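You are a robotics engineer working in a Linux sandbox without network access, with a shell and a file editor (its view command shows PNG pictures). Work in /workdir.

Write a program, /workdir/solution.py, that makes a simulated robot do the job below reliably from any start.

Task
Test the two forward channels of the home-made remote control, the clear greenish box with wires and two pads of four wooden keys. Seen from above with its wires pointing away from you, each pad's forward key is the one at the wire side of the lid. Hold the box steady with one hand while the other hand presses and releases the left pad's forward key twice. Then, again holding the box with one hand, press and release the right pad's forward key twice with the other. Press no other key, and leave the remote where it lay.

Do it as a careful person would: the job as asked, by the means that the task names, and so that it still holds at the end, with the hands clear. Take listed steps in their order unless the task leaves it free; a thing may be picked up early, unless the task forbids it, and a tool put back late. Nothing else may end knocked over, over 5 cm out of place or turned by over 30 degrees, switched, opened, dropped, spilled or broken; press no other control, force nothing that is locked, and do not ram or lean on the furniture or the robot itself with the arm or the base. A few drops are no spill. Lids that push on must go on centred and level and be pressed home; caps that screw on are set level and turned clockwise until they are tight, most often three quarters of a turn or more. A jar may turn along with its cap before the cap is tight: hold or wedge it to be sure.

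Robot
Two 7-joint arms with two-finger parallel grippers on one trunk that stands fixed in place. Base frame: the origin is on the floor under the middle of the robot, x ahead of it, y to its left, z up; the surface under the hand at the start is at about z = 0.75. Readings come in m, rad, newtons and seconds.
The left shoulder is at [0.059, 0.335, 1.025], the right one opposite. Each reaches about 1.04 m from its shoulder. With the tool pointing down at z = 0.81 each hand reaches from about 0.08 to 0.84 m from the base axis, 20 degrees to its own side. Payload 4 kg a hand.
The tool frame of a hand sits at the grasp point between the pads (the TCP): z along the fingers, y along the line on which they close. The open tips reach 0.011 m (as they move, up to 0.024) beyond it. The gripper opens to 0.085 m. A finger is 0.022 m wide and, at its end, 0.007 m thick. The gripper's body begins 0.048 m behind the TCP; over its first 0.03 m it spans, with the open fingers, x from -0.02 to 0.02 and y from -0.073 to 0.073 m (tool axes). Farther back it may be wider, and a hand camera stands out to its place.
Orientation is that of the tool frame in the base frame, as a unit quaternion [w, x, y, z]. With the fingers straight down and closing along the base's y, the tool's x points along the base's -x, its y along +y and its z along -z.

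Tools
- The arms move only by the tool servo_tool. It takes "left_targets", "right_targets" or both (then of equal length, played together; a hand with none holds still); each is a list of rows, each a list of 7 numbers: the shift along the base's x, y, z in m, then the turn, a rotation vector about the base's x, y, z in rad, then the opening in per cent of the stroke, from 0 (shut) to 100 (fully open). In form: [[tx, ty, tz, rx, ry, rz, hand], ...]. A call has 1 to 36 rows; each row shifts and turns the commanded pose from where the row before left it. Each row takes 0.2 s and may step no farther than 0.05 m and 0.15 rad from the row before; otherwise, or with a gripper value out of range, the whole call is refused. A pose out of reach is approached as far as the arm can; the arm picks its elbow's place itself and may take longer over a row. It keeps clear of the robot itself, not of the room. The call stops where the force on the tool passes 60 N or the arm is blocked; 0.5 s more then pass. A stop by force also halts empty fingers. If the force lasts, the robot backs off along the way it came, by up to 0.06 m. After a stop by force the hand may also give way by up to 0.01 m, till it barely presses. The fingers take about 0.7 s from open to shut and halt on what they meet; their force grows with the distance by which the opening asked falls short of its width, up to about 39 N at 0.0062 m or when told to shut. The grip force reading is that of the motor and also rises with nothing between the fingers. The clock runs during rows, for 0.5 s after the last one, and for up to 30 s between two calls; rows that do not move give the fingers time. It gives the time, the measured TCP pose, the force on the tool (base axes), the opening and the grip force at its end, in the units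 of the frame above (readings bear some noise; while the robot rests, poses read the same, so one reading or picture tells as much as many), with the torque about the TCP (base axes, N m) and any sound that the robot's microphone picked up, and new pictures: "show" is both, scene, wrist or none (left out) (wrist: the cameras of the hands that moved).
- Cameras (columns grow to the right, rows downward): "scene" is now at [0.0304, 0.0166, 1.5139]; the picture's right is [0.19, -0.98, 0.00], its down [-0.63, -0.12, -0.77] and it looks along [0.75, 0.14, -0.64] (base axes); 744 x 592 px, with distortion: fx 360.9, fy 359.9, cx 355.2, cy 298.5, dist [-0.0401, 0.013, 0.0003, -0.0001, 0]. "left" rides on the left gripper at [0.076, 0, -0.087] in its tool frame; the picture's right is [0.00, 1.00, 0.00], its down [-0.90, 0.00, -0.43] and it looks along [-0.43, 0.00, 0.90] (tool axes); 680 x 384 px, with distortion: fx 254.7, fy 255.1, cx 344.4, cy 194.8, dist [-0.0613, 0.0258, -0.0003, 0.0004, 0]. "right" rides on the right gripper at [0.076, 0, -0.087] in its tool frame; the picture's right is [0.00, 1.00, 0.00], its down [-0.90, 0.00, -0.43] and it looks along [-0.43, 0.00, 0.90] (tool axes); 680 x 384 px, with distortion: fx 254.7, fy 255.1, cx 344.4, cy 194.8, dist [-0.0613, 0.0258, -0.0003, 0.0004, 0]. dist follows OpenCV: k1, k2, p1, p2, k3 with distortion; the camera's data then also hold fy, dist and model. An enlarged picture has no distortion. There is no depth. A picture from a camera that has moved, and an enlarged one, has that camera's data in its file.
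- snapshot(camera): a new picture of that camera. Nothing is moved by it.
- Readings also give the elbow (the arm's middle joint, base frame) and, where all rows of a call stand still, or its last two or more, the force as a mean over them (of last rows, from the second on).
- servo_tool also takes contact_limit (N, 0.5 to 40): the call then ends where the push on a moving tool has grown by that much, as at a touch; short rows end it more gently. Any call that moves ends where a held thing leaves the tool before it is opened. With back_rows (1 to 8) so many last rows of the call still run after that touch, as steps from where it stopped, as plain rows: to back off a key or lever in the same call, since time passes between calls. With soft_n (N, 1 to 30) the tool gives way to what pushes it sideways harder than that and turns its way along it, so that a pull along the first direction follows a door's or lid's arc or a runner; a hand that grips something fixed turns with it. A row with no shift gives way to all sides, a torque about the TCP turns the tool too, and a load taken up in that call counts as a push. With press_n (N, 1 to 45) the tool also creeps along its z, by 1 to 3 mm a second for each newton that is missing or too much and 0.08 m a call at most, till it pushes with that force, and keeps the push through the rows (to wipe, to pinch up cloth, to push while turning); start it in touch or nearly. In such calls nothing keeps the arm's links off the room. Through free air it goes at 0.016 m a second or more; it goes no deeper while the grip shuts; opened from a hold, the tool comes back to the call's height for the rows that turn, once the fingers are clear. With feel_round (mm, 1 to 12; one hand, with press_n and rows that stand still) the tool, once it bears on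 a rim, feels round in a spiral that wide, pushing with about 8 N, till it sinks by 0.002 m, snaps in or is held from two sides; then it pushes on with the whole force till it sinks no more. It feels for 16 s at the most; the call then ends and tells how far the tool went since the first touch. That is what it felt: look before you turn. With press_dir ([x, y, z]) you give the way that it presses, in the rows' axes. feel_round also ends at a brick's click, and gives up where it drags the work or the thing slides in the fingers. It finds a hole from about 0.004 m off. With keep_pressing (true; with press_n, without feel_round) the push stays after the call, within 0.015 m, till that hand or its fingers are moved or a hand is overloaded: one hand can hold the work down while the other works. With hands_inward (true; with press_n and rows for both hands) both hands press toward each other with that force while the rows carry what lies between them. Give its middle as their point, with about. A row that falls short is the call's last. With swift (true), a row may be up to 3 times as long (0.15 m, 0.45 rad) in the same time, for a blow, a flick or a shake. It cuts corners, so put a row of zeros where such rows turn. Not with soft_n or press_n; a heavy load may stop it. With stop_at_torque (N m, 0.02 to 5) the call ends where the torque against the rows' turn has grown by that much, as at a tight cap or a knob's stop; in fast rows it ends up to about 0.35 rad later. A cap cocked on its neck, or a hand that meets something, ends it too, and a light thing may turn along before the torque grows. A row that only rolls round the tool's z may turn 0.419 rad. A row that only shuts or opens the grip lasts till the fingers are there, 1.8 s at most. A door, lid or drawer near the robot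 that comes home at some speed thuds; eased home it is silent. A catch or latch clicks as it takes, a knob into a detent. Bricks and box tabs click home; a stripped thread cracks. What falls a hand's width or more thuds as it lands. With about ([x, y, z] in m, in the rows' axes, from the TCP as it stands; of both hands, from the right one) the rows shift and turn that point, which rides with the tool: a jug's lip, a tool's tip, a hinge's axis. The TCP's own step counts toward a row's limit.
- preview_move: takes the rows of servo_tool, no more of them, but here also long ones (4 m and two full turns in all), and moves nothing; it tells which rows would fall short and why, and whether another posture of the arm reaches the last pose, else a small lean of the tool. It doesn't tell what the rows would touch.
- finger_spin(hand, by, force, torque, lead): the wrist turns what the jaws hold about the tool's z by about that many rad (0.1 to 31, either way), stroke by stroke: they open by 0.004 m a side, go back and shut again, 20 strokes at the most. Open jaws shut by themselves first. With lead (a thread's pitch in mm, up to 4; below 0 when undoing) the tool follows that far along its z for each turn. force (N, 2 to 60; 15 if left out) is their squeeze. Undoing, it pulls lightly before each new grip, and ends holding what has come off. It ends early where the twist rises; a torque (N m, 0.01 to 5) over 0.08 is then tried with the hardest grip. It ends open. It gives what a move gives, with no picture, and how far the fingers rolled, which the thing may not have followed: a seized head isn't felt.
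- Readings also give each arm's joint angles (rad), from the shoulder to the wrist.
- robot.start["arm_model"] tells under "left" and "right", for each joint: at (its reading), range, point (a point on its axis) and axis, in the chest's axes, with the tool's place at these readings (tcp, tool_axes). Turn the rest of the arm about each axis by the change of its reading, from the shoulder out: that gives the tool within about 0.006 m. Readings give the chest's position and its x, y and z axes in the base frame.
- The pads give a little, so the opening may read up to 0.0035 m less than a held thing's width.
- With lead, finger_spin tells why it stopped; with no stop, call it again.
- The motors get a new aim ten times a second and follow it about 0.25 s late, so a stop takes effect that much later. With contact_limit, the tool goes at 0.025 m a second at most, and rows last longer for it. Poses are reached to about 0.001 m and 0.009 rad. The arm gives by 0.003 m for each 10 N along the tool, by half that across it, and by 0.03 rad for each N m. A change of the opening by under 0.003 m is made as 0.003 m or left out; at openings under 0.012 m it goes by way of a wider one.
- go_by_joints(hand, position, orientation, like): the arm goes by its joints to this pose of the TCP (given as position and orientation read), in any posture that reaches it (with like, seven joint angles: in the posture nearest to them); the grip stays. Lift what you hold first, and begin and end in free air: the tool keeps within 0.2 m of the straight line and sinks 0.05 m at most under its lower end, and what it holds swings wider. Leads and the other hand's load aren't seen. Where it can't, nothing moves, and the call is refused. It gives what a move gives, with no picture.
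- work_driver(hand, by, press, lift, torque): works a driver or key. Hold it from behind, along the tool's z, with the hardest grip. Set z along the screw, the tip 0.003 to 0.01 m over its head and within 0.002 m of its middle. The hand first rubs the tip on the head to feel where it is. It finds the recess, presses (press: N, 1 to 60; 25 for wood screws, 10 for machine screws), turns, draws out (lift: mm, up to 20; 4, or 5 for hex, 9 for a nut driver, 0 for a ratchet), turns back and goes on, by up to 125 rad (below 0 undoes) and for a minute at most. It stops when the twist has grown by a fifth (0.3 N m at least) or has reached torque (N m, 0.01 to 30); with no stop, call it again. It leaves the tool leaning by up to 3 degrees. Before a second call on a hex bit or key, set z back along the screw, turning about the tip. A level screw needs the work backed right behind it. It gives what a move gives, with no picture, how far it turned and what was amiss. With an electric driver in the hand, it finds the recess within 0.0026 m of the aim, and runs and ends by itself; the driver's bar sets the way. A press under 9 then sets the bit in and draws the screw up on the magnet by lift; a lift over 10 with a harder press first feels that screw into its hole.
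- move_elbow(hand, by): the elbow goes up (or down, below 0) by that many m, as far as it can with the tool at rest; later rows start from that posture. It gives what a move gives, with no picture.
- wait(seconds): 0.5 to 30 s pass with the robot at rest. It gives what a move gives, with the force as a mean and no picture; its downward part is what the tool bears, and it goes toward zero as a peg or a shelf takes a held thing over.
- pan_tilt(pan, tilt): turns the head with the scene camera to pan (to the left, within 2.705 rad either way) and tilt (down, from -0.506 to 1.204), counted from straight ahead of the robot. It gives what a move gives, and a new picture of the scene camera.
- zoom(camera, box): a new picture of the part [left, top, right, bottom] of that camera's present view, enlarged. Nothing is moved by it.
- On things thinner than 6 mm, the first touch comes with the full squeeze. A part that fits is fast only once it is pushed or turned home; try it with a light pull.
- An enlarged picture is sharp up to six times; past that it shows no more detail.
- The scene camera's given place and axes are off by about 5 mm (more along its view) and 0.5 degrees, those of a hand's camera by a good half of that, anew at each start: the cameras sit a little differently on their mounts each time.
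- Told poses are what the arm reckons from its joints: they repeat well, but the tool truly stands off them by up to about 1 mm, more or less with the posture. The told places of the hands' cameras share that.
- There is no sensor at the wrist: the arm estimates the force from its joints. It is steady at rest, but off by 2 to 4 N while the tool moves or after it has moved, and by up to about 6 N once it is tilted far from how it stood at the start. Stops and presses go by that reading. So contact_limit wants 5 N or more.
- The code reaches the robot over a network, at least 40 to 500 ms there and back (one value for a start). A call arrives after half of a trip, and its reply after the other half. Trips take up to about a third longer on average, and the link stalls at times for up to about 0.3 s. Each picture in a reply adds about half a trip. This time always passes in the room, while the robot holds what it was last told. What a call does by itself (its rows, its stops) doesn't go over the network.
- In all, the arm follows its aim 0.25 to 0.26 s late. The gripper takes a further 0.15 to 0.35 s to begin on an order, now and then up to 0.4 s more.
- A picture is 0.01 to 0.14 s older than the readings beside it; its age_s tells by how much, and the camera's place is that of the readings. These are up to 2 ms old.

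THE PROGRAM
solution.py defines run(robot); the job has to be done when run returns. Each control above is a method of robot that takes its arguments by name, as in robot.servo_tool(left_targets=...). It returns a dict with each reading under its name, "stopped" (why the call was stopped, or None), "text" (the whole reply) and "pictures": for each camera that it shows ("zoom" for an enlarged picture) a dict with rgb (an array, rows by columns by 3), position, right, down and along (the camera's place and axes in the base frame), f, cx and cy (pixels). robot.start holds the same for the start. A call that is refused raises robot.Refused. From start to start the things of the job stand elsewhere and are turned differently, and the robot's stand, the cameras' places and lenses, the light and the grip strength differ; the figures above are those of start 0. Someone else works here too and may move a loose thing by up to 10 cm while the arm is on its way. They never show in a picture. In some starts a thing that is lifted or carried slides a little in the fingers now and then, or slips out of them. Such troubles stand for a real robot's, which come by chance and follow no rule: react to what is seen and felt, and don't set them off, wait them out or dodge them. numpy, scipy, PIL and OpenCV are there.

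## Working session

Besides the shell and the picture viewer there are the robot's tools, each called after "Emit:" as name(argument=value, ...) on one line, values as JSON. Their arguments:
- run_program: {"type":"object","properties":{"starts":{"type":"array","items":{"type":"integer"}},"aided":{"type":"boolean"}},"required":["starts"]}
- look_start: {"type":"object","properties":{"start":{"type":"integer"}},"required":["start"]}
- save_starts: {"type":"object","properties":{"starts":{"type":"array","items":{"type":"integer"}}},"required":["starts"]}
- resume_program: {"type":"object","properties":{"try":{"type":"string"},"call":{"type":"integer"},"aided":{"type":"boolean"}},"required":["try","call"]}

Start 0 reads:
t: 0.0
left_position: [0.5159, 0.1705, 0.972]
left_orientation: [-0.001, 0.001, 1.0, 0.0]
left_wrist_force: [0.0, 0.0, 0.0]
left_moment: [0.0, 0.0, 0.0]
left_opening: 0.0851
left_finger_force: 0.0
left_joint angles: [-0.131, 0.597, -0.782, 1.461, 0.428, 1.26, 2.447]
left_elbow: [0.29, 0.367, 1.375]
right_position: [0.4908, -0.2333, 1.003]
right_orientation: [0.0, 0.0, 1.0, 0.0]
right_wrist_force: [0.0, 0.0, 0.0]
right_moment: [0.0, 0.0, 0.0]
right_opening: 0.0851
right_finger_force: 0.1
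right_joint angles: [-0.374, 0.511, -0.927, 1.541, 0.417, 1.299, 2.538]
right_elbow: [0.244, -0.4109, 1.3939]
chest position: [-0.0001, 0.0002, 1.0249]
chest axes: [[1.0, -0.0002, 0.0], [0.0002, 1.0, 0.0], [0.0, 0.0, 1.0]]
head pan, tilt: [0.19, 0.696]
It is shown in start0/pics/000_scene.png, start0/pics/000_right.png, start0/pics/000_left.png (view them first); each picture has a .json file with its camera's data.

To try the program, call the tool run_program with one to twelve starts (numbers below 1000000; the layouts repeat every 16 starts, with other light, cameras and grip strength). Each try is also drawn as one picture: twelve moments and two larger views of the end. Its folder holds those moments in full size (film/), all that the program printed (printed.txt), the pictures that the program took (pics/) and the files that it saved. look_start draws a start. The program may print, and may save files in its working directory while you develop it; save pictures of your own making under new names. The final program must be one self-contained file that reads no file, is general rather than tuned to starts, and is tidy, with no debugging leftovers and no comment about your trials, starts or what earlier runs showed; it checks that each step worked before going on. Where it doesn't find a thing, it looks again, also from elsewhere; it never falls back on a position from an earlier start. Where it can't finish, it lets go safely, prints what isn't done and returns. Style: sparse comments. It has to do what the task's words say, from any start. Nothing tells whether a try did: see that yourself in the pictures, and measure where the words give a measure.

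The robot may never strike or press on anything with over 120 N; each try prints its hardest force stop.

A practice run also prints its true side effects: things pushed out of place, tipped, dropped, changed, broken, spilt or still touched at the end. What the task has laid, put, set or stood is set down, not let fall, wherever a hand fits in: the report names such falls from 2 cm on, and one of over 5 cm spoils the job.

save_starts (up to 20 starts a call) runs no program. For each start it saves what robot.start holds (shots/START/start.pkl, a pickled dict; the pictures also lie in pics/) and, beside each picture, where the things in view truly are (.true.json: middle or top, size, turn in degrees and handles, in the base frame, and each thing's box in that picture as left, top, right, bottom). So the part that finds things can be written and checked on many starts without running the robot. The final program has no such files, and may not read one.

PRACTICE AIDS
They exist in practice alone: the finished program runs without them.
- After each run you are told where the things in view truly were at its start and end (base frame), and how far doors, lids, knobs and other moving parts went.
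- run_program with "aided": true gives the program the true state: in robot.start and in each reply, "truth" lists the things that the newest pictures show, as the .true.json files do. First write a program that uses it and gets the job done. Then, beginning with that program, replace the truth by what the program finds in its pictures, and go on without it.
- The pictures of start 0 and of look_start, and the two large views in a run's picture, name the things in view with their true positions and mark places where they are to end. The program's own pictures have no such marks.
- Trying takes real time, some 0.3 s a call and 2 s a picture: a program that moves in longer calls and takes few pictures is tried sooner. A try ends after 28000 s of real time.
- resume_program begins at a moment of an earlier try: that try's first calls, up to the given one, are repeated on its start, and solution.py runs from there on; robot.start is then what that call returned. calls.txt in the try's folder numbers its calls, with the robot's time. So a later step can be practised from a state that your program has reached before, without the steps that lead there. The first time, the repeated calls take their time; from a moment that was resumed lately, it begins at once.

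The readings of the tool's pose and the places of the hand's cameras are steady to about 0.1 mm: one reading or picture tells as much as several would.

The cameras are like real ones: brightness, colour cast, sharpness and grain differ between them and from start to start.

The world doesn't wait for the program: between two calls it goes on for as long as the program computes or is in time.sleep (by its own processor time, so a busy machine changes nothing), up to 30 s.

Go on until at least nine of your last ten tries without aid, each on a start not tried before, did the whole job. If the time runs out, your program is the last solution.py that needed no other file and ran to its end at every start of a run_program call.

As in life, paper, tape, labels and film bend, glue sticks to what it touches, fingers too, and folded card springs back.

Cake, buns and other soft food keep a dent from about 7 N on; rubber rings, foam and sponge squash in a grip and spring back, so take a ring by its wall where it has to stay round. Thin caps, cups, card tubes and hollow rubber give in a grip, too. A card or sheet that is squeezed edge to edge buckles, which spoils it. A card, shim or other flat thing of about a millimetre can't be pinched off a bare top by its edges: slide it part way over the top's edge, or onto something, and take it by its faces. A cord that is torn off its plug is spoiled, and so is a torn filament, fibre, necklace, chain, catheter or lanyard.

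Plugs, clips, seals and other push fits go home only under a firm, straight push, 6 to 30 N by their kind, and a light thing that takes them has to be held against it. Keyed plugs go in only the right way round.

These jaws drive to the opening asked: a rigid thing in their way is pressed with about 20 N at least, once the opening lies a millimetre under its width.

```bash
cd /workdir; ls -laR . | head -50; cat start0/pics/*.json; nproc; free -g; python3 -c "import cv2, scipy, numpy; print(cv2.__version__, scipy.__version__, numpy.__version__)"; pip list 2>/dev/null
```

```text
.:
total 16
drwxr-xr-x  4 agent agent 4096 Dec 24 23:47 .
drwxr-xr-x 22 root  root  4096 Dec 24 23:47 ..
drwxr-xr-x  2 agent agent 4096 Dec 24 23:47 pics
drwxr-xr-x  3 agent agent 4096 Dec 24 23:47 start0

./pics:
total 8
drwxr-xr-x 2 agent agent 4096 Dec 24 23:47 .
drwxr-xr-x 4 agent agent 4096 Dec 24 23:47 ..

./start0:
total 12
drwxr-xr-x 3 agent agent 4096 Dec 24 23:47 .
drwxr-xr-x 4 agent agent 4096 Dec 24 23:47 ..
drwxr-xr-x 2 agent agent 4096 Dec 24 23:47 pics

./start0/pics:
total 1208
drwxr-xr-x 2 agent agent   4096 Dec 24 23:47 .
drwxr-xr-x 3 agent agent   4096 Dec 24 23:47 ..
-rw-r--r-- 1 agent agent    274 Jan  1  1970 000_left.json
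-rw-r--r-- 1 agent agent 294213 Jan  1  1970 000_left.png
-rw-r--r-- 1 agent agent    277 Jan  1  1970 000_right.json
-rw-r--r-- 1 agent agent 381470 Jan  1  1970 000_right.png
-rw-r--r-- 1 agent agent    275 Jan  1  1970 000_scene.json
-rw-r--r-- 1 agent agent 533916 Jan  1  1970 000_scene.png
{"position": [0.439, 0.1704, 1.0586], "right": [0.0008, 1.0, -0.0006], "down": [0.9032, -0.0005, 0.4292], "along": [0.4292, -0.001, -0.9032], "f": 254.7, "cx": 344.4, "cy": 194.8, "fy": 255.1, "dist": [-0.0613, 0.0258, -0.0003, 0.0004, 0], "model": "radial", "age_s": 0.098}{"position": [0.4136, -0.2343, 1.0903], "right": [-0.0001, 1.0, -0.0003], "down": [0.9023, 0.0002, 0.4311], "along": [0.4311, -0.0002, -0.9023], "f": 254.7, "cx": 344.4, "cy": 194.8, "fy": 255.1, "dist": [-0.0613, 0.0258, -0.0003, 0.0004, 0], "model": "radial", "age_s": 0.077}{"position": [0.0304, 0.0166, 1.5139], "right": [0.1885, -0.9821, 0.0], "down": [-0.6297, -0.1209, -0.7674], "along": [0.7536, 0.1447, -0.6412], "f": 360.9, "cx": 355.2, "cy": 298.5, "fy": 359.9, "dist": [-0.0401, 0.013, 0.0003, -0.0001, 0], "model": "radial", "age_s": 0.09}2
               total        used        free      shared  buff/cache   available
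Mem:               3           0           3           0           0           3
Swap:              0           0           0
4.12.0 1.16.1 2.3.5
```

View /workdir/start0/pics/000_scene.png

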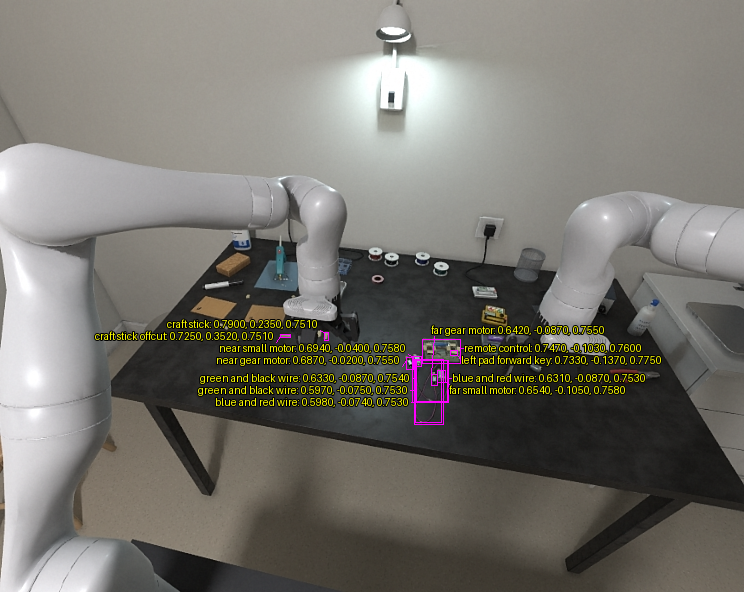

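View /workdir/start0/pics/000_right.png

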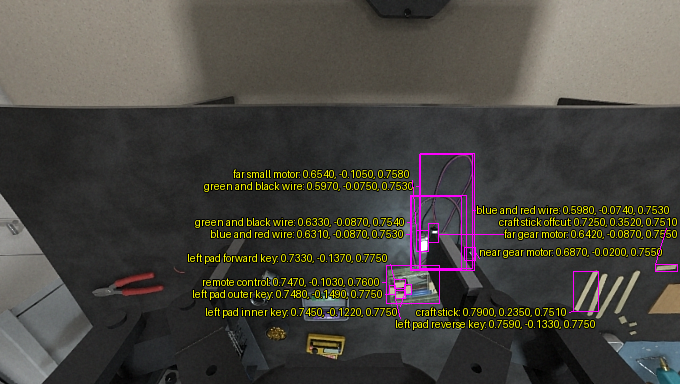

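View /workdir/start0/pics/000_left.png

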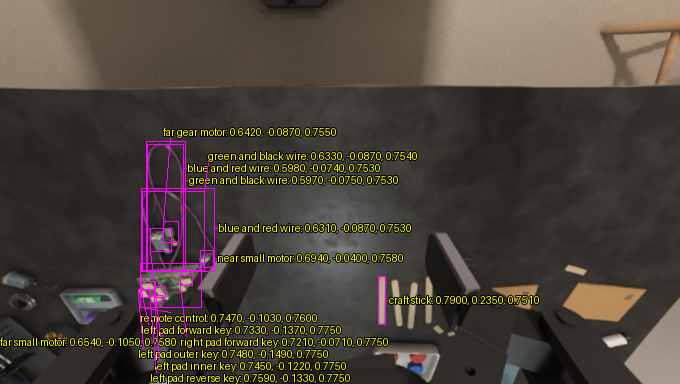

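Emit:
save_starts(starts=[0,1,2,3,4,5,6,7,8,9,10,11,12,13,14,15])

```text
shots/0: start.pkl, pics/000_scene.true.json, pics/000_right.true.json, pics/000_left.true.json
shots/1: start.pkl, pics/000_scene.true.json, pics/000_right.true.json, pics/000_left.true.json
shots/2: start.pkl, pics/000_scene.true.json, pics/000_right.true.json, pics/000_left.true.json
shots/3: start.pkl, pics/000_scene.true.json, pics/000_right.true.json, pics/000_left.true.json
shots/4: start.pkl, pics/000_scene.true.json, pics/000_right.true.json, pics/000_left.true.json
shots/5: start.pkl, pics/000_scene.true.json, pics/000_right.true.json, pics/000_left.true.json
shots/6: start.pkl, pics/000_scene.true.json, pics/000_right.true.json, pics/000_left.true.json
shots/7: start.pkl, pics/000_scene.true.json, pics/000_right.true.json, pics/000_left.true.json
shots/8: start.pkl, pics/000_scene.true.json, pics/000_right.true.json, pics/000_left.true.json
shots/9: start.pkl, pics/000_scene.true.json, pics/000_right.true.json, pics/000_left.true.json
shots/10: start.pkl, pics/000_scene.true.json, pics/000_right.true.json, pics/000_left.true.json
shots/11: start.pkl, pics/000_scene.true.json, pics/000_right.true.json, pics/000_left.true.json
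shots/12: start.pkl, pics/000_scene.true.json, pics/000_right.true.json, pics/000_left.true.json
shots/13: start.pkl, pics/000_scene.true.json, pics/000_right.true.json, pics/000_left.true.json
shots/14: start.pkl, pics/000_scene.true.json, pics/000_right.true.json, pics/000_left.true.json
shots/15: start.pkl, pics/000_scene.true.json, pics/000_right.true.json, pics/000_left.true.json
```

```bash
cd /workdir; ls -R shots/0; cat shots/0/pics/000_right.true.json; echo; python3 -c "
import pickle
s=pickle.load(open('shots/0/start.pkl','rb'))
for k,v in s.items():
    if k=='pictures':
        for c,p in v.items(): print(c,{a:(b if a!='rgb' else b.shape) for a,b in p.items()})
    else: print(k,repr(v))
"
```

```text
shots/0:
pics
start.pkl

shots/0/pics:
000_left.json
000_left.png
000_left.true.json
000_right.json
000_right.png
000_right.true.json
000_scene.json
000_scene.png
000_scene.true.json
{"time_s": 0.0, "things": [{"name": "remote control", "centre": [0.747, -0.103, 0.76], "size": [0.099, 0.074, 0.019], "yaw": 99.0, "tilt": 0, "foot_top_z": [0.75, 0.769], "box": [386, 265, 439, 303]}, {"name": "left pad forward key", "centre": [0.733, -0.137, 0.775], "moves": "slides", "axis": [0.0, 0.0, -1.0], "now": -0.0, "shut_open": [0.0, 0.002], "box": [394, 279, 405, 288]}, {"name": "right pad forward key", "centre": [0.721, -0.071, 0.775], "moves": "slides", "axis": [0.0, 0.0, -1.0], "now": -0.0, "shut_open": [0.0, 0.002]}, {"name": "green and black wire", "centre": [0.597, -0.075, 0.753], "corners": [[0.714, -0.1, 0.762], [0.524, -0.048, 0.751], [0.516, -0.071, 0.751], [0.714, -0.1, 0.762]], "top_z": 0.762, "box": [420, 153, 474, 270]}, {"name": "blue and red wire", "centre": [0.598, -0.074, 0.753], "corners": [[0.714, -0.103, 0.762], [0.524, -0.05, 0.751], [0.521, -0.074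, 0.751], [0.714, -0.103, 0.762]], "top_z": 0.762, "box": [419, 154, 472, 268]}, {"name": "blue and red wire", "centre": [0.631, -0.087, 0.753], "corners": [[0.715, -0.109, 0.762], [0.673, -0.028, 0.755], [0.581, -0.07, 0.753], [0.595, -0.115, 0.752]], "top_z": 0.762, "box": [410, 195, 466, 270]}, {"name": "green and black wire", "centre": [0.633, -0.087, 0.754], "corners": [[0.715, -0.107, 0.762], [0.677, -0.043, 0.758], [0.585, -0.069, 0.753], [0.594, -0.111, 0.752]], "top_z": 0.762, "box": [411, 196, 461, 269]}, {"name": "far small motor", "centre": [0.654, -0.105, 0.758], "size": [0.02, 0.038, 0.016], "yaw": -82.0, "tilt": 0, "foot_top_z": [0.75, 0.766], "box": [416, 230, 428, 251]}, {"name": "far gear motor", "centre": [0.642, -0.087, 0.755], "size": [0.012, 0.034, 0.01], "yaw": -91.0, "tilt": 0, "foot_top_z": [0.75, 0.76], "box": [428, 223, 438, 242]}, {"name": "near gear motor", "centre": [0.687, -0.02, 0.755], "size": [0.012, 0.034, 0.01], "yaw": -60.0, "tilt": 0, "foot_top_z": [0.75, 0.76], "box": [464, 247, 475, 260]}, {"name": "near small motor", "centre": [0.694, -0.04, 0.758], "size": [0.02, 0.038, 0.016], "yaw": -78.0, "tilt": 0, "foot_top_z": [0.75, 0.766]}, {"name": "left pad outer key", "centre": [0.748, -0.149, 0.775], "moves": "slides", "axis": [0.0, 0.0, -1.0], "now": -0.0, "shut_open": [0.0, 0.002], "box": [389, 285, 395, 294]}, {"name": "craft stick offcut", "centre": [0.725, 0.352, 0.751], "size": [0.01, 0.031, 0.002], "yaw": 10.0, "tilt": 0, "foot_top_z": [0.75, 0.752], "box": [655, 264, 677, 271]}, {"name": "craft stick", "centre": [0.79, 0.235, 0.751], "size": [0.01, 0.114, 0.002], "yaw": -87.0, "tilt": 0, "foot_top_z": [0.75, 0.752], "box": [573, 271, 598, 311]}, {"name": "left pad inner key", "centre": [0.745, -0.122, 0.775], "moves": "slides",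 "axis": [0.0, 0.0, -1.0], "now": -0.0, "shut_open": [0.0, 0.002], "box": [404, 284, 411, 294]}, {"name": "left pad reverse key", "centre": [0.759, -0.133, 0.775], "moves": "slides", "axis": [0.0, 0.0, -1.0], "now": -0.0, "shut_open": [0.0, 0.002], "box": [395, 290, 405, 298]}]}
stopped None
text 't: 0.0\nleft_position: [0.5159, 0.1705, 0.972]\nleft_orientation: [-0.001, 0.001, 1.0, 0.0]\nleft_wrist_force: [0.0, 0.0, 0.0]\nleft_moment: [0.0, 0.0, 0.0]\nleft_opening: 0.0851\nleft_finger_force: 0.0\nleft_joint angles: [-0.131, 0.597, -0.782, 1.461, 0.428, 1.26, 2.447]\nleft_elbow: [0.29, 0.367, 1.375]\nright_position: [0.4908, -0.2333, 1.003]\nright_orientation: [0.0, 0.0, 1.0, 0.0]\nright_wrist_force: [0.0, 0.0, 0.0]\nright_moment: [0.0, 0.0, 0.0]\nright_opening: 0.0851\nright_finger_force: 0.1\nright_joint angles: [-0.374, 0.511, -0.927, 1.541, 0.417, 1.299, 2.538]\nright_elbow: [0.244, -0.4109, 1.3939]\nchest position: [-0.0001, 0.0002, 1.0249]\nchest axes: [[1.0, -0.0002, 0.0], [0.0002, 1.0, 0.0], [0.0, 0.0, 1.0]]\nhead pan, tilt: [0.19, 0.696]'
t 0.0
left_position [0.5159, 0.1705, 0.972]
left_orientation [-0.001, 0.001, 1.0, 0.0]
left_wrist_force [0.0, 0.0, 0.0]
left_moment [0.0, 0.0, 0.0]
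left_opening 0.0851
left_finger_force 0.0
left_joint angles [-0.131, 0.597, -0.782, 1.461, 0.428, 1.26, 2.447]
left_elbow [0.29, 0.367, 1.375]
right_position [0.4908, -0.2333, 1.003]
right_orientation [0.0, 0.0, 1.0, 0.0]
right_wrist_force [0.0, 0.0, 0.0]
right_moment [0.0, 0.0, 0.0]
right_opening 0.0851
right_finger_force 0.1
right_joint angles [-0.374, 0.511, -0.927, 1.541, 0.417, 1.299, 2.538]
right_elbow [0.244, -0.4109, 1.3939]
chest position [-0.0001, 0.0002, 1.0249]
chest axes [[1.0, -0.0002, 0.0], [0.0002, 1.0, 0.0], [0.0, 0.0, 1.0]]
head pan, tilt [0.19, 0.696]
scene {'position': array([0.0304, 0.0166, 1.5139]), 'right': array([ 0.1885, -0.9821,  0.    ]), 'down': array([-0.6297, -0.1209, -0.7674]), 'along': array([ 0.7536,  0.1447, -0.6412]), 'f': 360.9, 'cx': 355.2, 'cy': 298.5, 'fy': 359.9, 'dist': array([-0.0401,  0.013 ,  0.0003, -0.0001,  0.    ]), 'model': 'radial', 'age_s': 0.09, 'rgb': (592, 744, 3)}
right {'position': array([ 0.4136, -0.2343,  1.0903]), 'right': array([-1.e-04,  1.e+00, -3.e-04]), 'down': array([9.023e-01, 2.000e-04, 4.311e-01]), 'along': array([ 4.311e-01, -2.000e-04, -9.023e-01]), 'f': 254.7, 'cx': 344.4, 'cy': 194.8, 'fy': 255.1, 'dist': array([-0.0613,  0.0258, -0.0003,  0.0004,  0.    ]), 'model': 'radial', 'age_s': 0.077, 'rgb': (384, 680, 3)}
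left {'position': array([0.439 , 0.1704, 1.0586]), 'right': array([ 8.e-04,  1.e+00, -6.e-04]), 'down': array([ 9.032e-01, -5.000e-04,  4.292e-01]), 'along': array([ 0.4292, -0.001 , -0.9032]), 'f': 254.7, 'cx': 344.4, 'cy': 194.8, 'fy': 255.1, 'dist': array([-0.0613,  0.0258, -0.0003,  0.0004,  0.    ]), 'model': 'radial', 'age_s': 0.098, 'rgb': (384, 680, 3)}
arm_model {'left': {'at': [-0.13073, 0.59743, -0.78156, 1.46154, 0.4283, 1.25995, 2.44713], 'range': [[-3.05433, 3.05433], [-2.19911, 2.19911], [-3.05433, 3.05433], [0.03491, 2.53073], [-3.05433, 3.05433], [-2.04204, 2.04204], [-3.05433, 3.05433]], 'point': [[0.06, 0.33, -0.1284], [0.0593, 0.3353, 0.0], [0.1758, 0.3571, 0.1739], [0.2901, 0.3675, 0.3504], [0.4392, 0.2353, 0.289], [0.5165, 0.1706, 0.2565], [0.5161, 0.1704, 0.089]], 'axis': [[0.0, 0.0, -1.0], [-0.1303, 0.9915, 0.0], [0.5578, 0.0733, 0.8268], [0.485, 0.7796, -0.3963], [0.7304, -0.6103, -0.3068], [0.6409, 0.7676, -0.001], [-0.0013, -0.0002, -1.0]], 'slides': [False, False, False, False, False, False, False], 'tcp': [0.5159, 0.1704, -0.053], 'tool_axes': [[-1.0, 0.0012, 0.0013], [0.0012, 1.0, -0.0002], [-0.0013, -0.0002, -1.0]]}, 'right': {'at': [-0.3735, 0.51086, -0.92607, 1.54182, 0.41766, 1.29852, 2.53701], 'range': [[-3.05433, 3.05433], [-2.19911, 2.19911], [-3.05433, 3.05433], [0.03491, 2.53073], [-3.05433, 3.05433], [-2.04204, 2.04204], [-3.05433, 3.05433]], 'point': [[0.06, -0.33, -0.1284], [0.058, -0.335, 0.0], [0.1515, -0.3785, 0.1835], [0.2445, -0.4108, 0.3695], [0.407, -0.2915, 0.3161], [0.4908, -0.2334, 0.2876], [0.4908, -0.2332, 0.1202]], 'axis': [[0.0, 0.0, 1.0], [0.3648, 0.9311, 0.0], [-0.4552, 0.1784, -0.8723], [-0.4299, 0.8139, 0.3907], [-0.7926, -0.5475, 0.2684], [-0.5684, 0.8228, -0.0001], [-0.0004, -0.0002, 1.0]], 'slides': [False, False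, False, False, False, False, False], 'tcp': [0.4908, -0.2332, -0.0219], 'tool_axes': [[-1.0, 0.0, -0.0004], [0.0, 1.0, 0.0002], [0.0004, 0.0002, -1.0]]}}
```

```bash
cd /workdir; cat > /tmp/ls.py <<'E'
import json,pickle,glob,numpy as np
for i in range(16):
    th={}
    for c in ['scene','left','right']:
        for t in json.load(open(f'shots/{i}/pics/000_{c}.true.json'))['things']:
            th.setdefault(t['name'],t)
    s=pickle.load(open(f'shots/{i}/start.pkl','rb'))
    r=th.get('remote control')
    print(i,r and (r['centre'],r['size'],r['yaw'],r['foot_top_z']), s['left_position'],s['right_position'],s['head pan, tilt'],s['chest position'])
    if r:
        a=np.radians(r['yaw']);R=np.array([[np.cos(a),np.sin(a)],[-np.sin(a),np.cos(a)]])
        for n,t in th.items():
            if n!='remote control':
                d=R@(np.array(t['centre'][:2])-r['centre'][:2])
                print('     ',n,np.round(d*1000),t['centre'][2], t.get('size',''))
E
python3 /tmp/ls.py
```

```text
0 ([0.747, -0.103, 0.76], [0.099, 0.074, 0.019], 99.0, [0.75, 0.769]) [0.5159, 0.1705, 0.972] [0.4908, -0.2333, 1.003] [0.19, 0.696] [-0.0001, 0.0002, 1.0249]
      left pad forward key [-31.  19.] 0.775 
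      right pad forward key [36. 21.] 0.775 
      green and black wire [ 51. 144.] 0.753 
      blue and red wire [ 52. 143.] 0.753 
      far small motor [13. 92.] 0.758 [0.02, 0.038, 0.016]
      far gear motor [ 32. 101.] 0.755 [0.012, 0.034, 0.01]
      near gear motor [91. 46.] 0.755 [0.012, 0.034, 0.01]
      near small motor [71. 42.] 0.758 [0.02, 0.038, 0.016]
      left pad outer key [-46.   6.] 0.775 
      craft stick offcut [453. -49.] 0.751 [0.01, 0.031, 0.002]
      craft stick [327. -95.] 0.751 [0.01, 0.114, 0.002]
      left pad inner key [-18.   5.] 0.775 
      left pad reverse key [-32.  -7.] 0.775 
1 ([0.738, -0.174, 0.76], [0.099, 0.074, 0.019], 165.0, [0.75, 0.769]) [0.5346, 0.0963, 1.0091] [0.5078, -0.3678, 0.9871] [-0.506, 0.641] [-0.0001, 0.0002, 1.0249]
      left pad forward key [-31.  20.] 0.775 
      right pad forward key [35. 21.] 0.775 
      green and black wire [ 51. 144.] 0.753 
      blue and red wire [ 52. 142.] 0.753 
      far gear motor [ 32. 101.] 0.755 [0.012, 0.034, 0.01]
      near gear motor [91. 46.] 0.755 [0.012, 0.034, 0.01]
      far gear motor flag [29. 79.] 0.755 
      far small motor [13. 92.] 0.758 [0.02, 0.038, 0.016]
      spare motor [-58. 229.] 0.758 [0.02, 0.029, 0.015]
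      near small motor [70. 43.] 0.758 [0.02, 0.038, 0.016]
      near small motor flag [71. 38.] 0.758 
      near gear motor flag [99. 25.] 0.755 
      right pad outer key [47.  6.] 0.775 
2 ([0.805, -0.005, 0.76], [0.099, 0.074, 0.019], 3.0, [0.75, 0.769]) [0.5153, 0.1737, 0.9674] [0.4979, -0.2188, 1.0268] [0.098, 0.85] [-0.0, -0.0, 1.0247]
      left pad forward key [-32.  19.] 0.775 
      right pad forward key [34. 20.] 0.775 
      far small motor [11. 93.] 0.758 [0.02, 0.038, 0.016]
      blue and red wire [ 33. 111.] 0.753 
      green and black wire [ 33. 109.] 0.754 
      far gear motor [ 30. 102.] 0.755 [0.012, 0.034, 0.01]
      remote control lid [-1. -2.] 0.77 
      right pad inner key [21.  7.] 0.775 
      lithium cell [ -0. -22.] 0.759 [0.05, 0.014, 0.014]
      right pad reverse key [34. -7.] 0.775 
      right pad outer key [46.  7.] 0.775 
      near small motor [69. 42.] 0.758 [0.02, 0.038, 0.016]
      spare motor [  14. -307.] 0.758 [0.02, 0.029, 0.015]
3 ([0.758, -0.026, 0.76], [0.099, 0.074, 0.019], -121.0, [0.75, 0.769]) [0.4927, 0.2314, 0.9789] [0.4838, -0.2482, 1.0493] [-0.358, 1.002] [0.0, 0.0, 1.0247]
      right pad forward key [34. 21.] 0.775 
      craft stick offcut [-333. -180.] 0.751 [0.01, 0.031, 0.002]
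      lithium cell [ -0. -21.] 0.759 [0.05, 0.014, 0.014]
      near gear motor [91. 47.] 0.755 [0.012, 0.034, 0.01]
      right pad outer key [47.  6.] 0.775 
      craft stick [-266.  -64.] 0.751 [0.01, 0.114, 0.002]
      right pad reverse key [34. -8.] 0.775 
      near small motor flag [71. 37.] 0.758 
      near small motor [70. 42.] 0.758 [0.02, 0.038, 0.016]
      remote control lid [-1. -2.] 0.77 
      spare motor [273. 196.] 0.758 [0.02, 0.029, 0.015]
4 ([0.711, -0.048, 0.76], [0.099, 0.074, 0.019], 26.0, [0.75, 0.769]) [0.4913, 0.2322, 1.0469] [0.4926, -0.2307, 1.0045] [-0.056, 0.805] [0.0001, -0.0002, 1.0247]
      left pad forward key [-32.  19.] 0.775 
      left pad outer key [-47.   7.] 0.775 
      left pad reverse key [-33.  -7.] 0.775 
      left pad inner key [-18.   6.] 0.775 
      spare motor [ -93. -246.] 0.758 [0.02, 0.029, 0.015]
      remote control lid [-1. -2.] 0.77 
      lithium cell [  1. -21.] 0.759 [0.05, 0.014, 0.014]
      green and black wire [ 50. 145.] 0.753 
      blue and red wire [ 51. 143.] 0.753 
      right pad inner key [22.  7.] 0.775 
      right pad reverse key [34. -6.] 0.775 
5 ([0.789, 0.164, 0.76], [0.099, 0.074, 0.019], 136.0, [0.75, 0.769]) [0.5435, 0.3125, 0.9862] [0.5365, -0.0868, 0.9954] [0.389, 0.628] [0.0002, 0.0, 1.025]
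      left pad forward key [-32.  19.] 0.775 
      right pad forward key [34. 21.] 0.775 
      near gear motor flag [98. 27.] 0.755 
      near gear motor [91. 47.] 0.755 [0.012, 0.034, 0.01]
      near small motor [70. 43.] 0.758 [0.02, 0.038, 0.016]
      near small motor flag [71. 38.] 0.758 
      right pad outer key [47.  6.] 0.775 
      green and black wire [ 50. 144.] 0.753 
      blue and red wire [ 51. 143.] 0.753 
      right pad reverse key [35. -7.] 0.775 
      right pad inner key [23.  7.] 0.775 
      craft stick offcut [ 175. -161.] 0.751 [0.01, 0.031, 0.002]
      far gear motor [ 31. 101.] 0.755 [0.012, 0.034, 0.01]
6 ([0.722, -0.104, 0.76], [0.099, 0.074, 0.019], 22.0, [0.75, 0.769]) [0.5317, 0.113, 0.9955] [0.4758, -0.2629, 1.0429] [0.047, 1.026] [-0.0, -0.0001, 1.0247]
      left pad forward key [-32.  19.] 0.775 
      green and black wire [ 50. 144.] 0.753 
      blue and red wire [ 50. 144.] 0.753 
      far small motor [11. 92.] 0.758 [0.02, 0.038, 0.016]
      far gear motor [ 31. 101.] 0.755 [0.012, 0.034, 0.01]
      left pad outer key [-46.   7.] 0.775 
      left pad inner key [-18.   5.] 0.775 
      left pad reverse key [-32.  -8.] 0.775 
      right pad inner key [22.  7.] 0.775 
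      remote control lid [-1. -2.] 0.77 
      near small motor [70. 43.] 0.758 [0.02, 0.038, 0.016]
      right pad outer key [47.  7.] 0.775 
      craft stick [190. 289.] 0.751 [0.01, 0.114, 0.002]
7 ([0.835, 0.096, 0.76], [0.099, 0.074, 0.019], -110.0, [0.75, 0.769]) [0.4811, 0.2531, 1.0516] [0.5331, -0.105, 0.946] [-0.03, 0.639] [0.0001, 0.0001, 1.0248]
      left pad forward key [-32.  19.] 0.775 
      right pad forward key [34. 20.] 0.775 
      right pad outer key [47.  5.] 0.775 
      right pad reverse key [34. -8.] 0.775 
      near gear motor [91. 46.] 0.755 [0.012, 0.034, 0.01]
      lithium cell [342. 115.] 0.761 [0.05, 0.014, 0.014]
      near small motor [70. 41.] 0.758 [0.02, 0.038, 0.016]
      right pad inner key [22.  6.] 0.775 
      remote control lid [-1. -3.] 0.77 
      cell tray [334. 138.] 0.757 [0.085, 0.075, 0.014]
      spare motor [447. 109.] 0.758 [0.02, 0.029, 0.015]
      left pad inner key [-19.   5.] 0.775 
      left pad reverse key [-32.  -8.] 0.775 
8 ([0.821, 0.105, 0.76], [0.099, 0.074, 0.019], -109.0, [0.75, 0.769]) [0.459, 0.2908, 1.0431] [0.5074, -0.1955, 1.0353] [-0.113, 0.829] [-0.0001, 0.0, 1.0248]
      left pad forward key [-32.  19.] 0.775 
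      right pad forward key [34. 20.] 0.775 
      spare motor [452. 118.] 0.758 [0.02, 0.029, 0.015]
      lithium cell [348. 125.] 0.761 [0.05, 0.014, 0.014]
      craft stick offcut [-219. -124.] 0.751 [0.01, 0.031, 0.002]
      cell tray [340. 148.] 0.757 [0.085, 0.075, 0.014]
9 ([0.817, 0.026, 0.76], [0.099, 0.074, 0.019], 174.0, [0.75, 0.769]) [0.5889, 0.333, 0.9541] [0.5608, -0.2807, 0.9687] [0.017, 0.555] [-0.0001, 0.0, 1.0248]
      right pad forward key [35. 21.] 0.775 
      craft stick offcut [  71. -270.] 0.751 [0.01, 0.031, 0.002]
      craft stick [   2. -241.] 0.751 [0.01, 0.114, 0.002]
      green and black wire [ 50. 144.] 0.753 
      blue and red wire [ 51. 143.] 0.753 
      spare motor [-14. 437.] 0.758 [0.02, 0.029, 0.015]
      cardboard plate [   5. -365.] 0.751 [0.12, 0.08, 0.003]
      lithium cell [-45. 338.] 0.761 [0.05, 0.014, 0.014]
      cell tray [-68. 336.] 0.757 [0.085, 0.075, 0.014]
      far gear motor [ 32. 101.] 0.755 [0.012, 0.034, 0.01]
10 ([0.802, -0.008, 0.76], [0.099, 0.074, 0.019], -65.0, [0.75, 0.769]) [0.5788, 0.2408, 0.9566] [0.4373, -0.1432, 1.0534] [-0.351, 0.646] [-0.0001, 0.0, 1.0249]
      left pad forward key [-32.  19.] 0.775 
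      right pad forward key [35. 20.] 0.775 
      craft stick offcut [-317.  173.] 0.751 [0.01, 0.031, 0.002]
      left pad outer key [-46.   7.] 0.775 
      left pad reverse key [-32.  -7.] 0.775 
      left pad inner key [-18.   5.] 0.775 
      craft stick [-183.  182.] 0.751 [0.01, 0.114, 0.002]
      remote control lid [-1. -2.] 0.77 
      lithium cell [ -0. -22.] 0.759 [0.05, 0.014, 0.014]
      right pad inner key [22.  7.] 0.775 
      right pad reverse key [34. -7.] 0.775 
      right pad outer key [47.  7.] 0.775 
11 ([0.834, -0.106, 0.76], [0.099, 0.074, 0.019], -112.0, [0.75, 0.769]) [0.4466, 0.1075, 1.0552] [0.4623, -0.286, 1.0265] [0.047, 0.7] [-0.0001, 0.0001, 1.0246]
      left pad forward key [-33.  19.] 0.775 
      right pad forward key [34. 21.] 0.775 
12 ([0.779, -0.067, 0.76], [0.099, 0.074, 0.019], 32.0, [0.75, 0.769]) [0.4444, 0.1156, 1.0548] [0.5582, -0.3448, 0.9536] [-0.099, 0.852] [-0.0, -0.0002, 1.0248]
      left pad forward key [-32.  20.] 0.775 
      right pad forward key [35. 20.] 0.775 
      spare motor [-151. -253.] 0.758 [0.02, 0.029, 0.015]
      lithium cell [ -65. -193.] 0.761 [0.05, 0.014, 0.014]
      solder coil [-119. -306.] 0.754 [0.04, 0.04, 0.01]
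      left pad outer key [-47.   7.] 0.775 
      cell tray [ -45. -206.] 0.757 [0.085, 0.075, 0.014]
      left pad reverse key [-33.  -7.] 0.775 
      left pad inner key [-19.   6.] 0.775 
      remote control lid [-1. -2.] 0.77 
      brass tip cleaner [ -34. -330.] 0.761 [0.044, 0.044, 0.022]
      right pad inner key [22.  6.] 0.775 
13 ([0.712, -0.067, 0.76], [0.099, 0.074, 0.019], -133.0, [0.75, 0.769]) [0.513, 0.1791, 0.9909] [0.4778, -0.26, 1.0356] [0.105, 0.672] [0.0001, -0.0001, 1.0249]
      left pad forward key [-32.  20.] 0.775 
      right pad forward key [35. 21.] 0.775 
      near gear motor flag [98. 26.] 0.755 
      near gear motor [91. 46.] 0.755 [0.012, 0.034, 0.01]
      craft stick offcut [-315. -276.] 0.751 [0.01, 0.031, 0.002]
      right pad outer key [48.  6.] 0.775 
      near small motor flag [71. 37.] 0.758 
      near small motor [71. 43.] 0.758 [0.02, 0.038, 0.016]
      craft stick [-274. -149.] 0.751 [0.01, 0.114, 0.002]
      right pad reverse key [34. -7.] 0.775 
      lithium cell [ -0. -22.] 0.759 [0.05, 0.014, 0.014]
      right pad inner key [22.  7.] 0.775 
      remote control lid [-1. -2.] 0.77 
      left pad inner key [-18.   5.] 0.775 
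14 ([0.851, -0.03, 0.76], [0.099, 0.074, 0.019], 66.0, [0.75, 0.769]) [0.5161, 0.1704, 0.9641] [0.4887, -0.2364, 1.0279] [-0.34, 0.51] [-0.0, -0.0001, 1.0247]
      left pad forward key [-31.  19.] 0.775 
      right pad forward key [35. 20.] 0.775 
      craft stick offcut [120. 301.] 0.751 [0.01, 0.031, 0.002]
      craft stick [114. 227.] 0.751 [0.01, 0.114, 0.002]
      cardboard plate [231. 268.] 0.751 [0.12, 0.08, 0.003]
      green and black wire [ 52. 147.] 0.754 
      blue and red wire [ 52. 146.] 0.754 
      far gear motor [ 31. 109.] 0.755 [0.012, 0.034, 0.01]
      far small motor [ 11. 102.] 0.758 [0.02, 0.038, 0.016]
15 ([0.768, 0.171, 0.76], [0.099, 0.074, 0.019], 136.0, [0.75, 0.769]) [0.4859, 0.3967, 0.995] [0.3754, -0.0348, 1.0211] [0.478, 0.646] [0.0001, 0.0001, 1.0248]
      left pad forward key [-32.  19.] 0.775 
      near gear motor [91. 47.] 0.755 [0.012, 0.034, 0.01]
      near small motor [70. 43.] 0.758 [0.02, 0.038, 0.016]
      craft stick offcut [ 155. -171.] 0.751 [0.01, 0.031, 0.002]
      green and black wire [ 50. 144.] 0.753 
      blue and red wire [ 51. 143.] 0.753 
      far gear motor [ 31. 101.] 0.755 [0.012, 0.034, 0.01]
      far small motor [12. 92.] 0.758 [0.02, 0.038, 0.016]
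      remote control lid [-1. -2.] 0.77 
      craft stick [  84. -190.] 0.751 [0.01, 0.114, 0.002]
      lithium cell [  0. -22.] 0.759 [0.05, 0.014, 0.014]
      left pad inner key [-18.   5.] 0.775 
```

```bash
cd /workdir; cat > /tmp/m.py <<'E'
import pickle,numpy as np,cv2
ims=[]
for i in range(16):
    s=pickle.load(open(f'shots/{i}/start.pkl','rb'))
    im=s['pictures']['scene']['rgb'][:,:,::-1]
    im=im[170:540].copy()
    cv2.putText(im,str(i),(10,30),0,1,(0,255,255),2)
    ims.append(im)
for k in range(2):
    cv2.imwrite(f'/tmp/m{k}.png',np.vstack([np.hstack(ims[k*8+j*2:k*8+j*2+2]) for j in range(4)]))
E
python3 /tmp/m.py
```

```text
(no output)
```

View /tmp/m0.png

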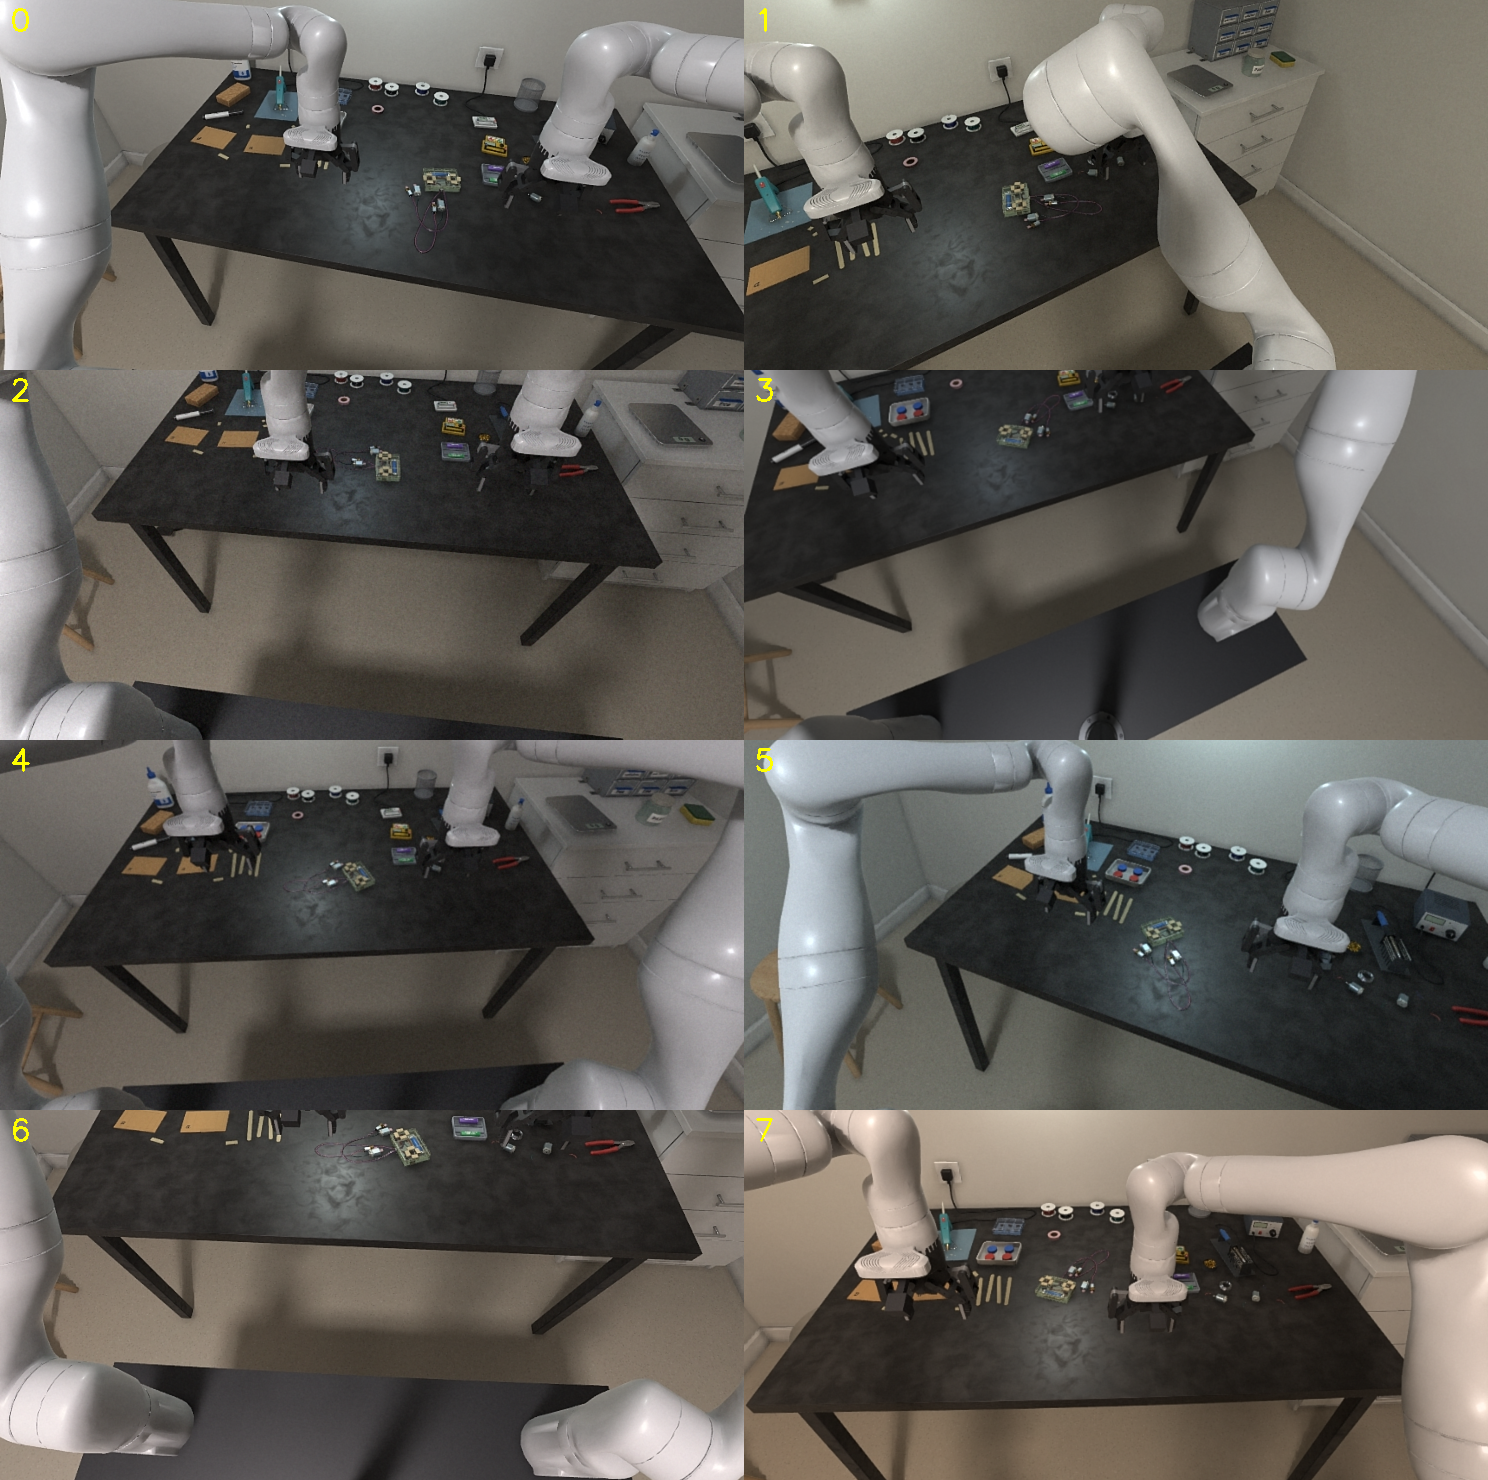

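View /tmp/m1.png

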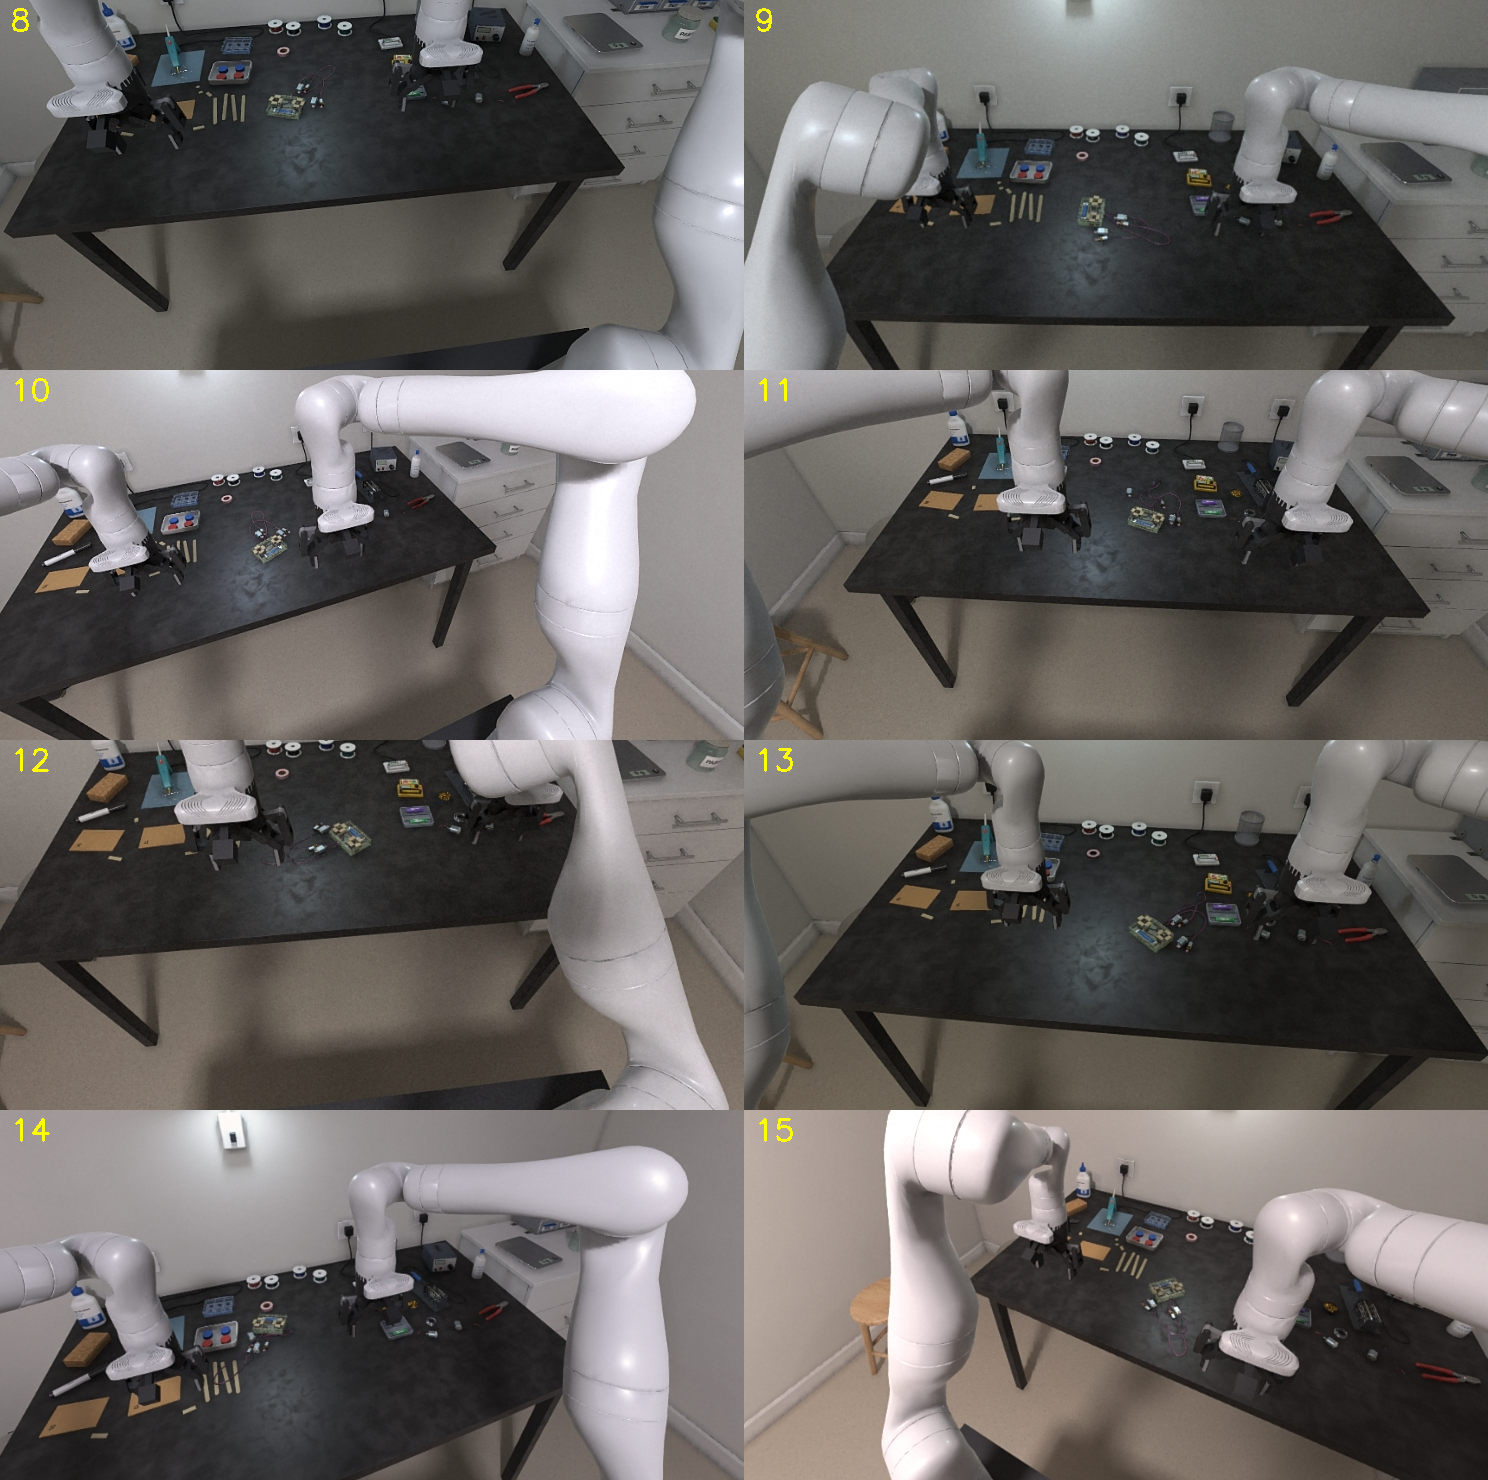

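```bash
cd /workdir; cat > solution.py <<'E'
import numpy as np, pickle
from scipy.spatial.transform import Rotation as Rot
def Rq(q): return Rot.from_quat([q[1],q[2],q[3],q[0]]).as_matrix()
def frame(z,xh):
    z=np.array(z,float);z/=np.linalg.norm(z);x=np.array(xh,float);x-=z*(x@z);x/=np.linalg.norm(x)
    return np.c_[x,np.cross(z,x),z]
def run(robot):
    S={'r':robot.start}
    def move(h,p,R,g,**k):
        r=S['r'];p0=np.array(r[h+'_position']);R0=Rq(r[h+'_orientation'])
        d=np.array(p)-p0;w=Rot.from_matrix(R@R0.T).as_rotvec()
        n=int(max(np.linalg.norm(d)/0.04,np.linalg.norm(w)/0.12))+1
        S['r']=robot.servo_tool(**{h+'_targets':[[*(d/n),*(w/n),g]]*n},**k)
        print(S['r']['text']);return S['r']
    tr={t['name']:t for t in robot.start['truth']}
    c=np.array(tr['remote control']['centre'])
    out=[]
    z=robot.zoom(camera='scene',box=[400,310,490,382]);print(z['text']);out.append(z['pictures'])
    a=0.44
    R=frame([-np.sin(a)*0,0,-1],[-1,0,0])
    r=move('right',c+[0.0,0,0.12],R,100,show='both');out.append(r['pictures'])
    r=move('right',c+[0.02,0,0.06],R,100,show='both');out.append(r['pictures'])
    z=robot.zoom(camera='right',box=[220,110,470,290]);print(z['text']);out.append(z['pictures'])
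    r=move('right',c+[0.02,0,0.06],R,0,show='both');out.append(r['pictures'])
    r=move('right',c+[0.02,0,0.06],R,0,show='both');out.append(r['pictures'])
    z=robot.zoom(camera='right',box=[280,200,410,330]);print(z['text']);out.append(z['pictures'])
    z=robot.zoom(camera='scene',box=[380,240,520,380]);print(z['text']);out.append(z['pictures'])
    # look at the right hand with the left camera
    r=move('right',[0.6,-0.1,0.95],frame([0,0,-1],[0,-1,0]),0);
    r=move('left',[0.6,0.12,0.96],frame([0,-1,-0.0],[0,0,1]),100,show='both');out.append(r['pictures'])
    r=move('right',[0.6,-0.1,0.95],frame([0,0,-1],[0,-1,0]),90);
    z=robot.snapshot(camera='left');out.append(z['pictures'])
    r=move('right',[0.6,-0.1,0.95],frame([0,0,-1],[-1,0,0]),0);
    z=robot.snapshot(camera='left');out.append(z['pictures'])
    pickle.dump(out,open('out.pkl','wb'))
    print(robot.start['truth'])
E
```

```text
(no output)
```

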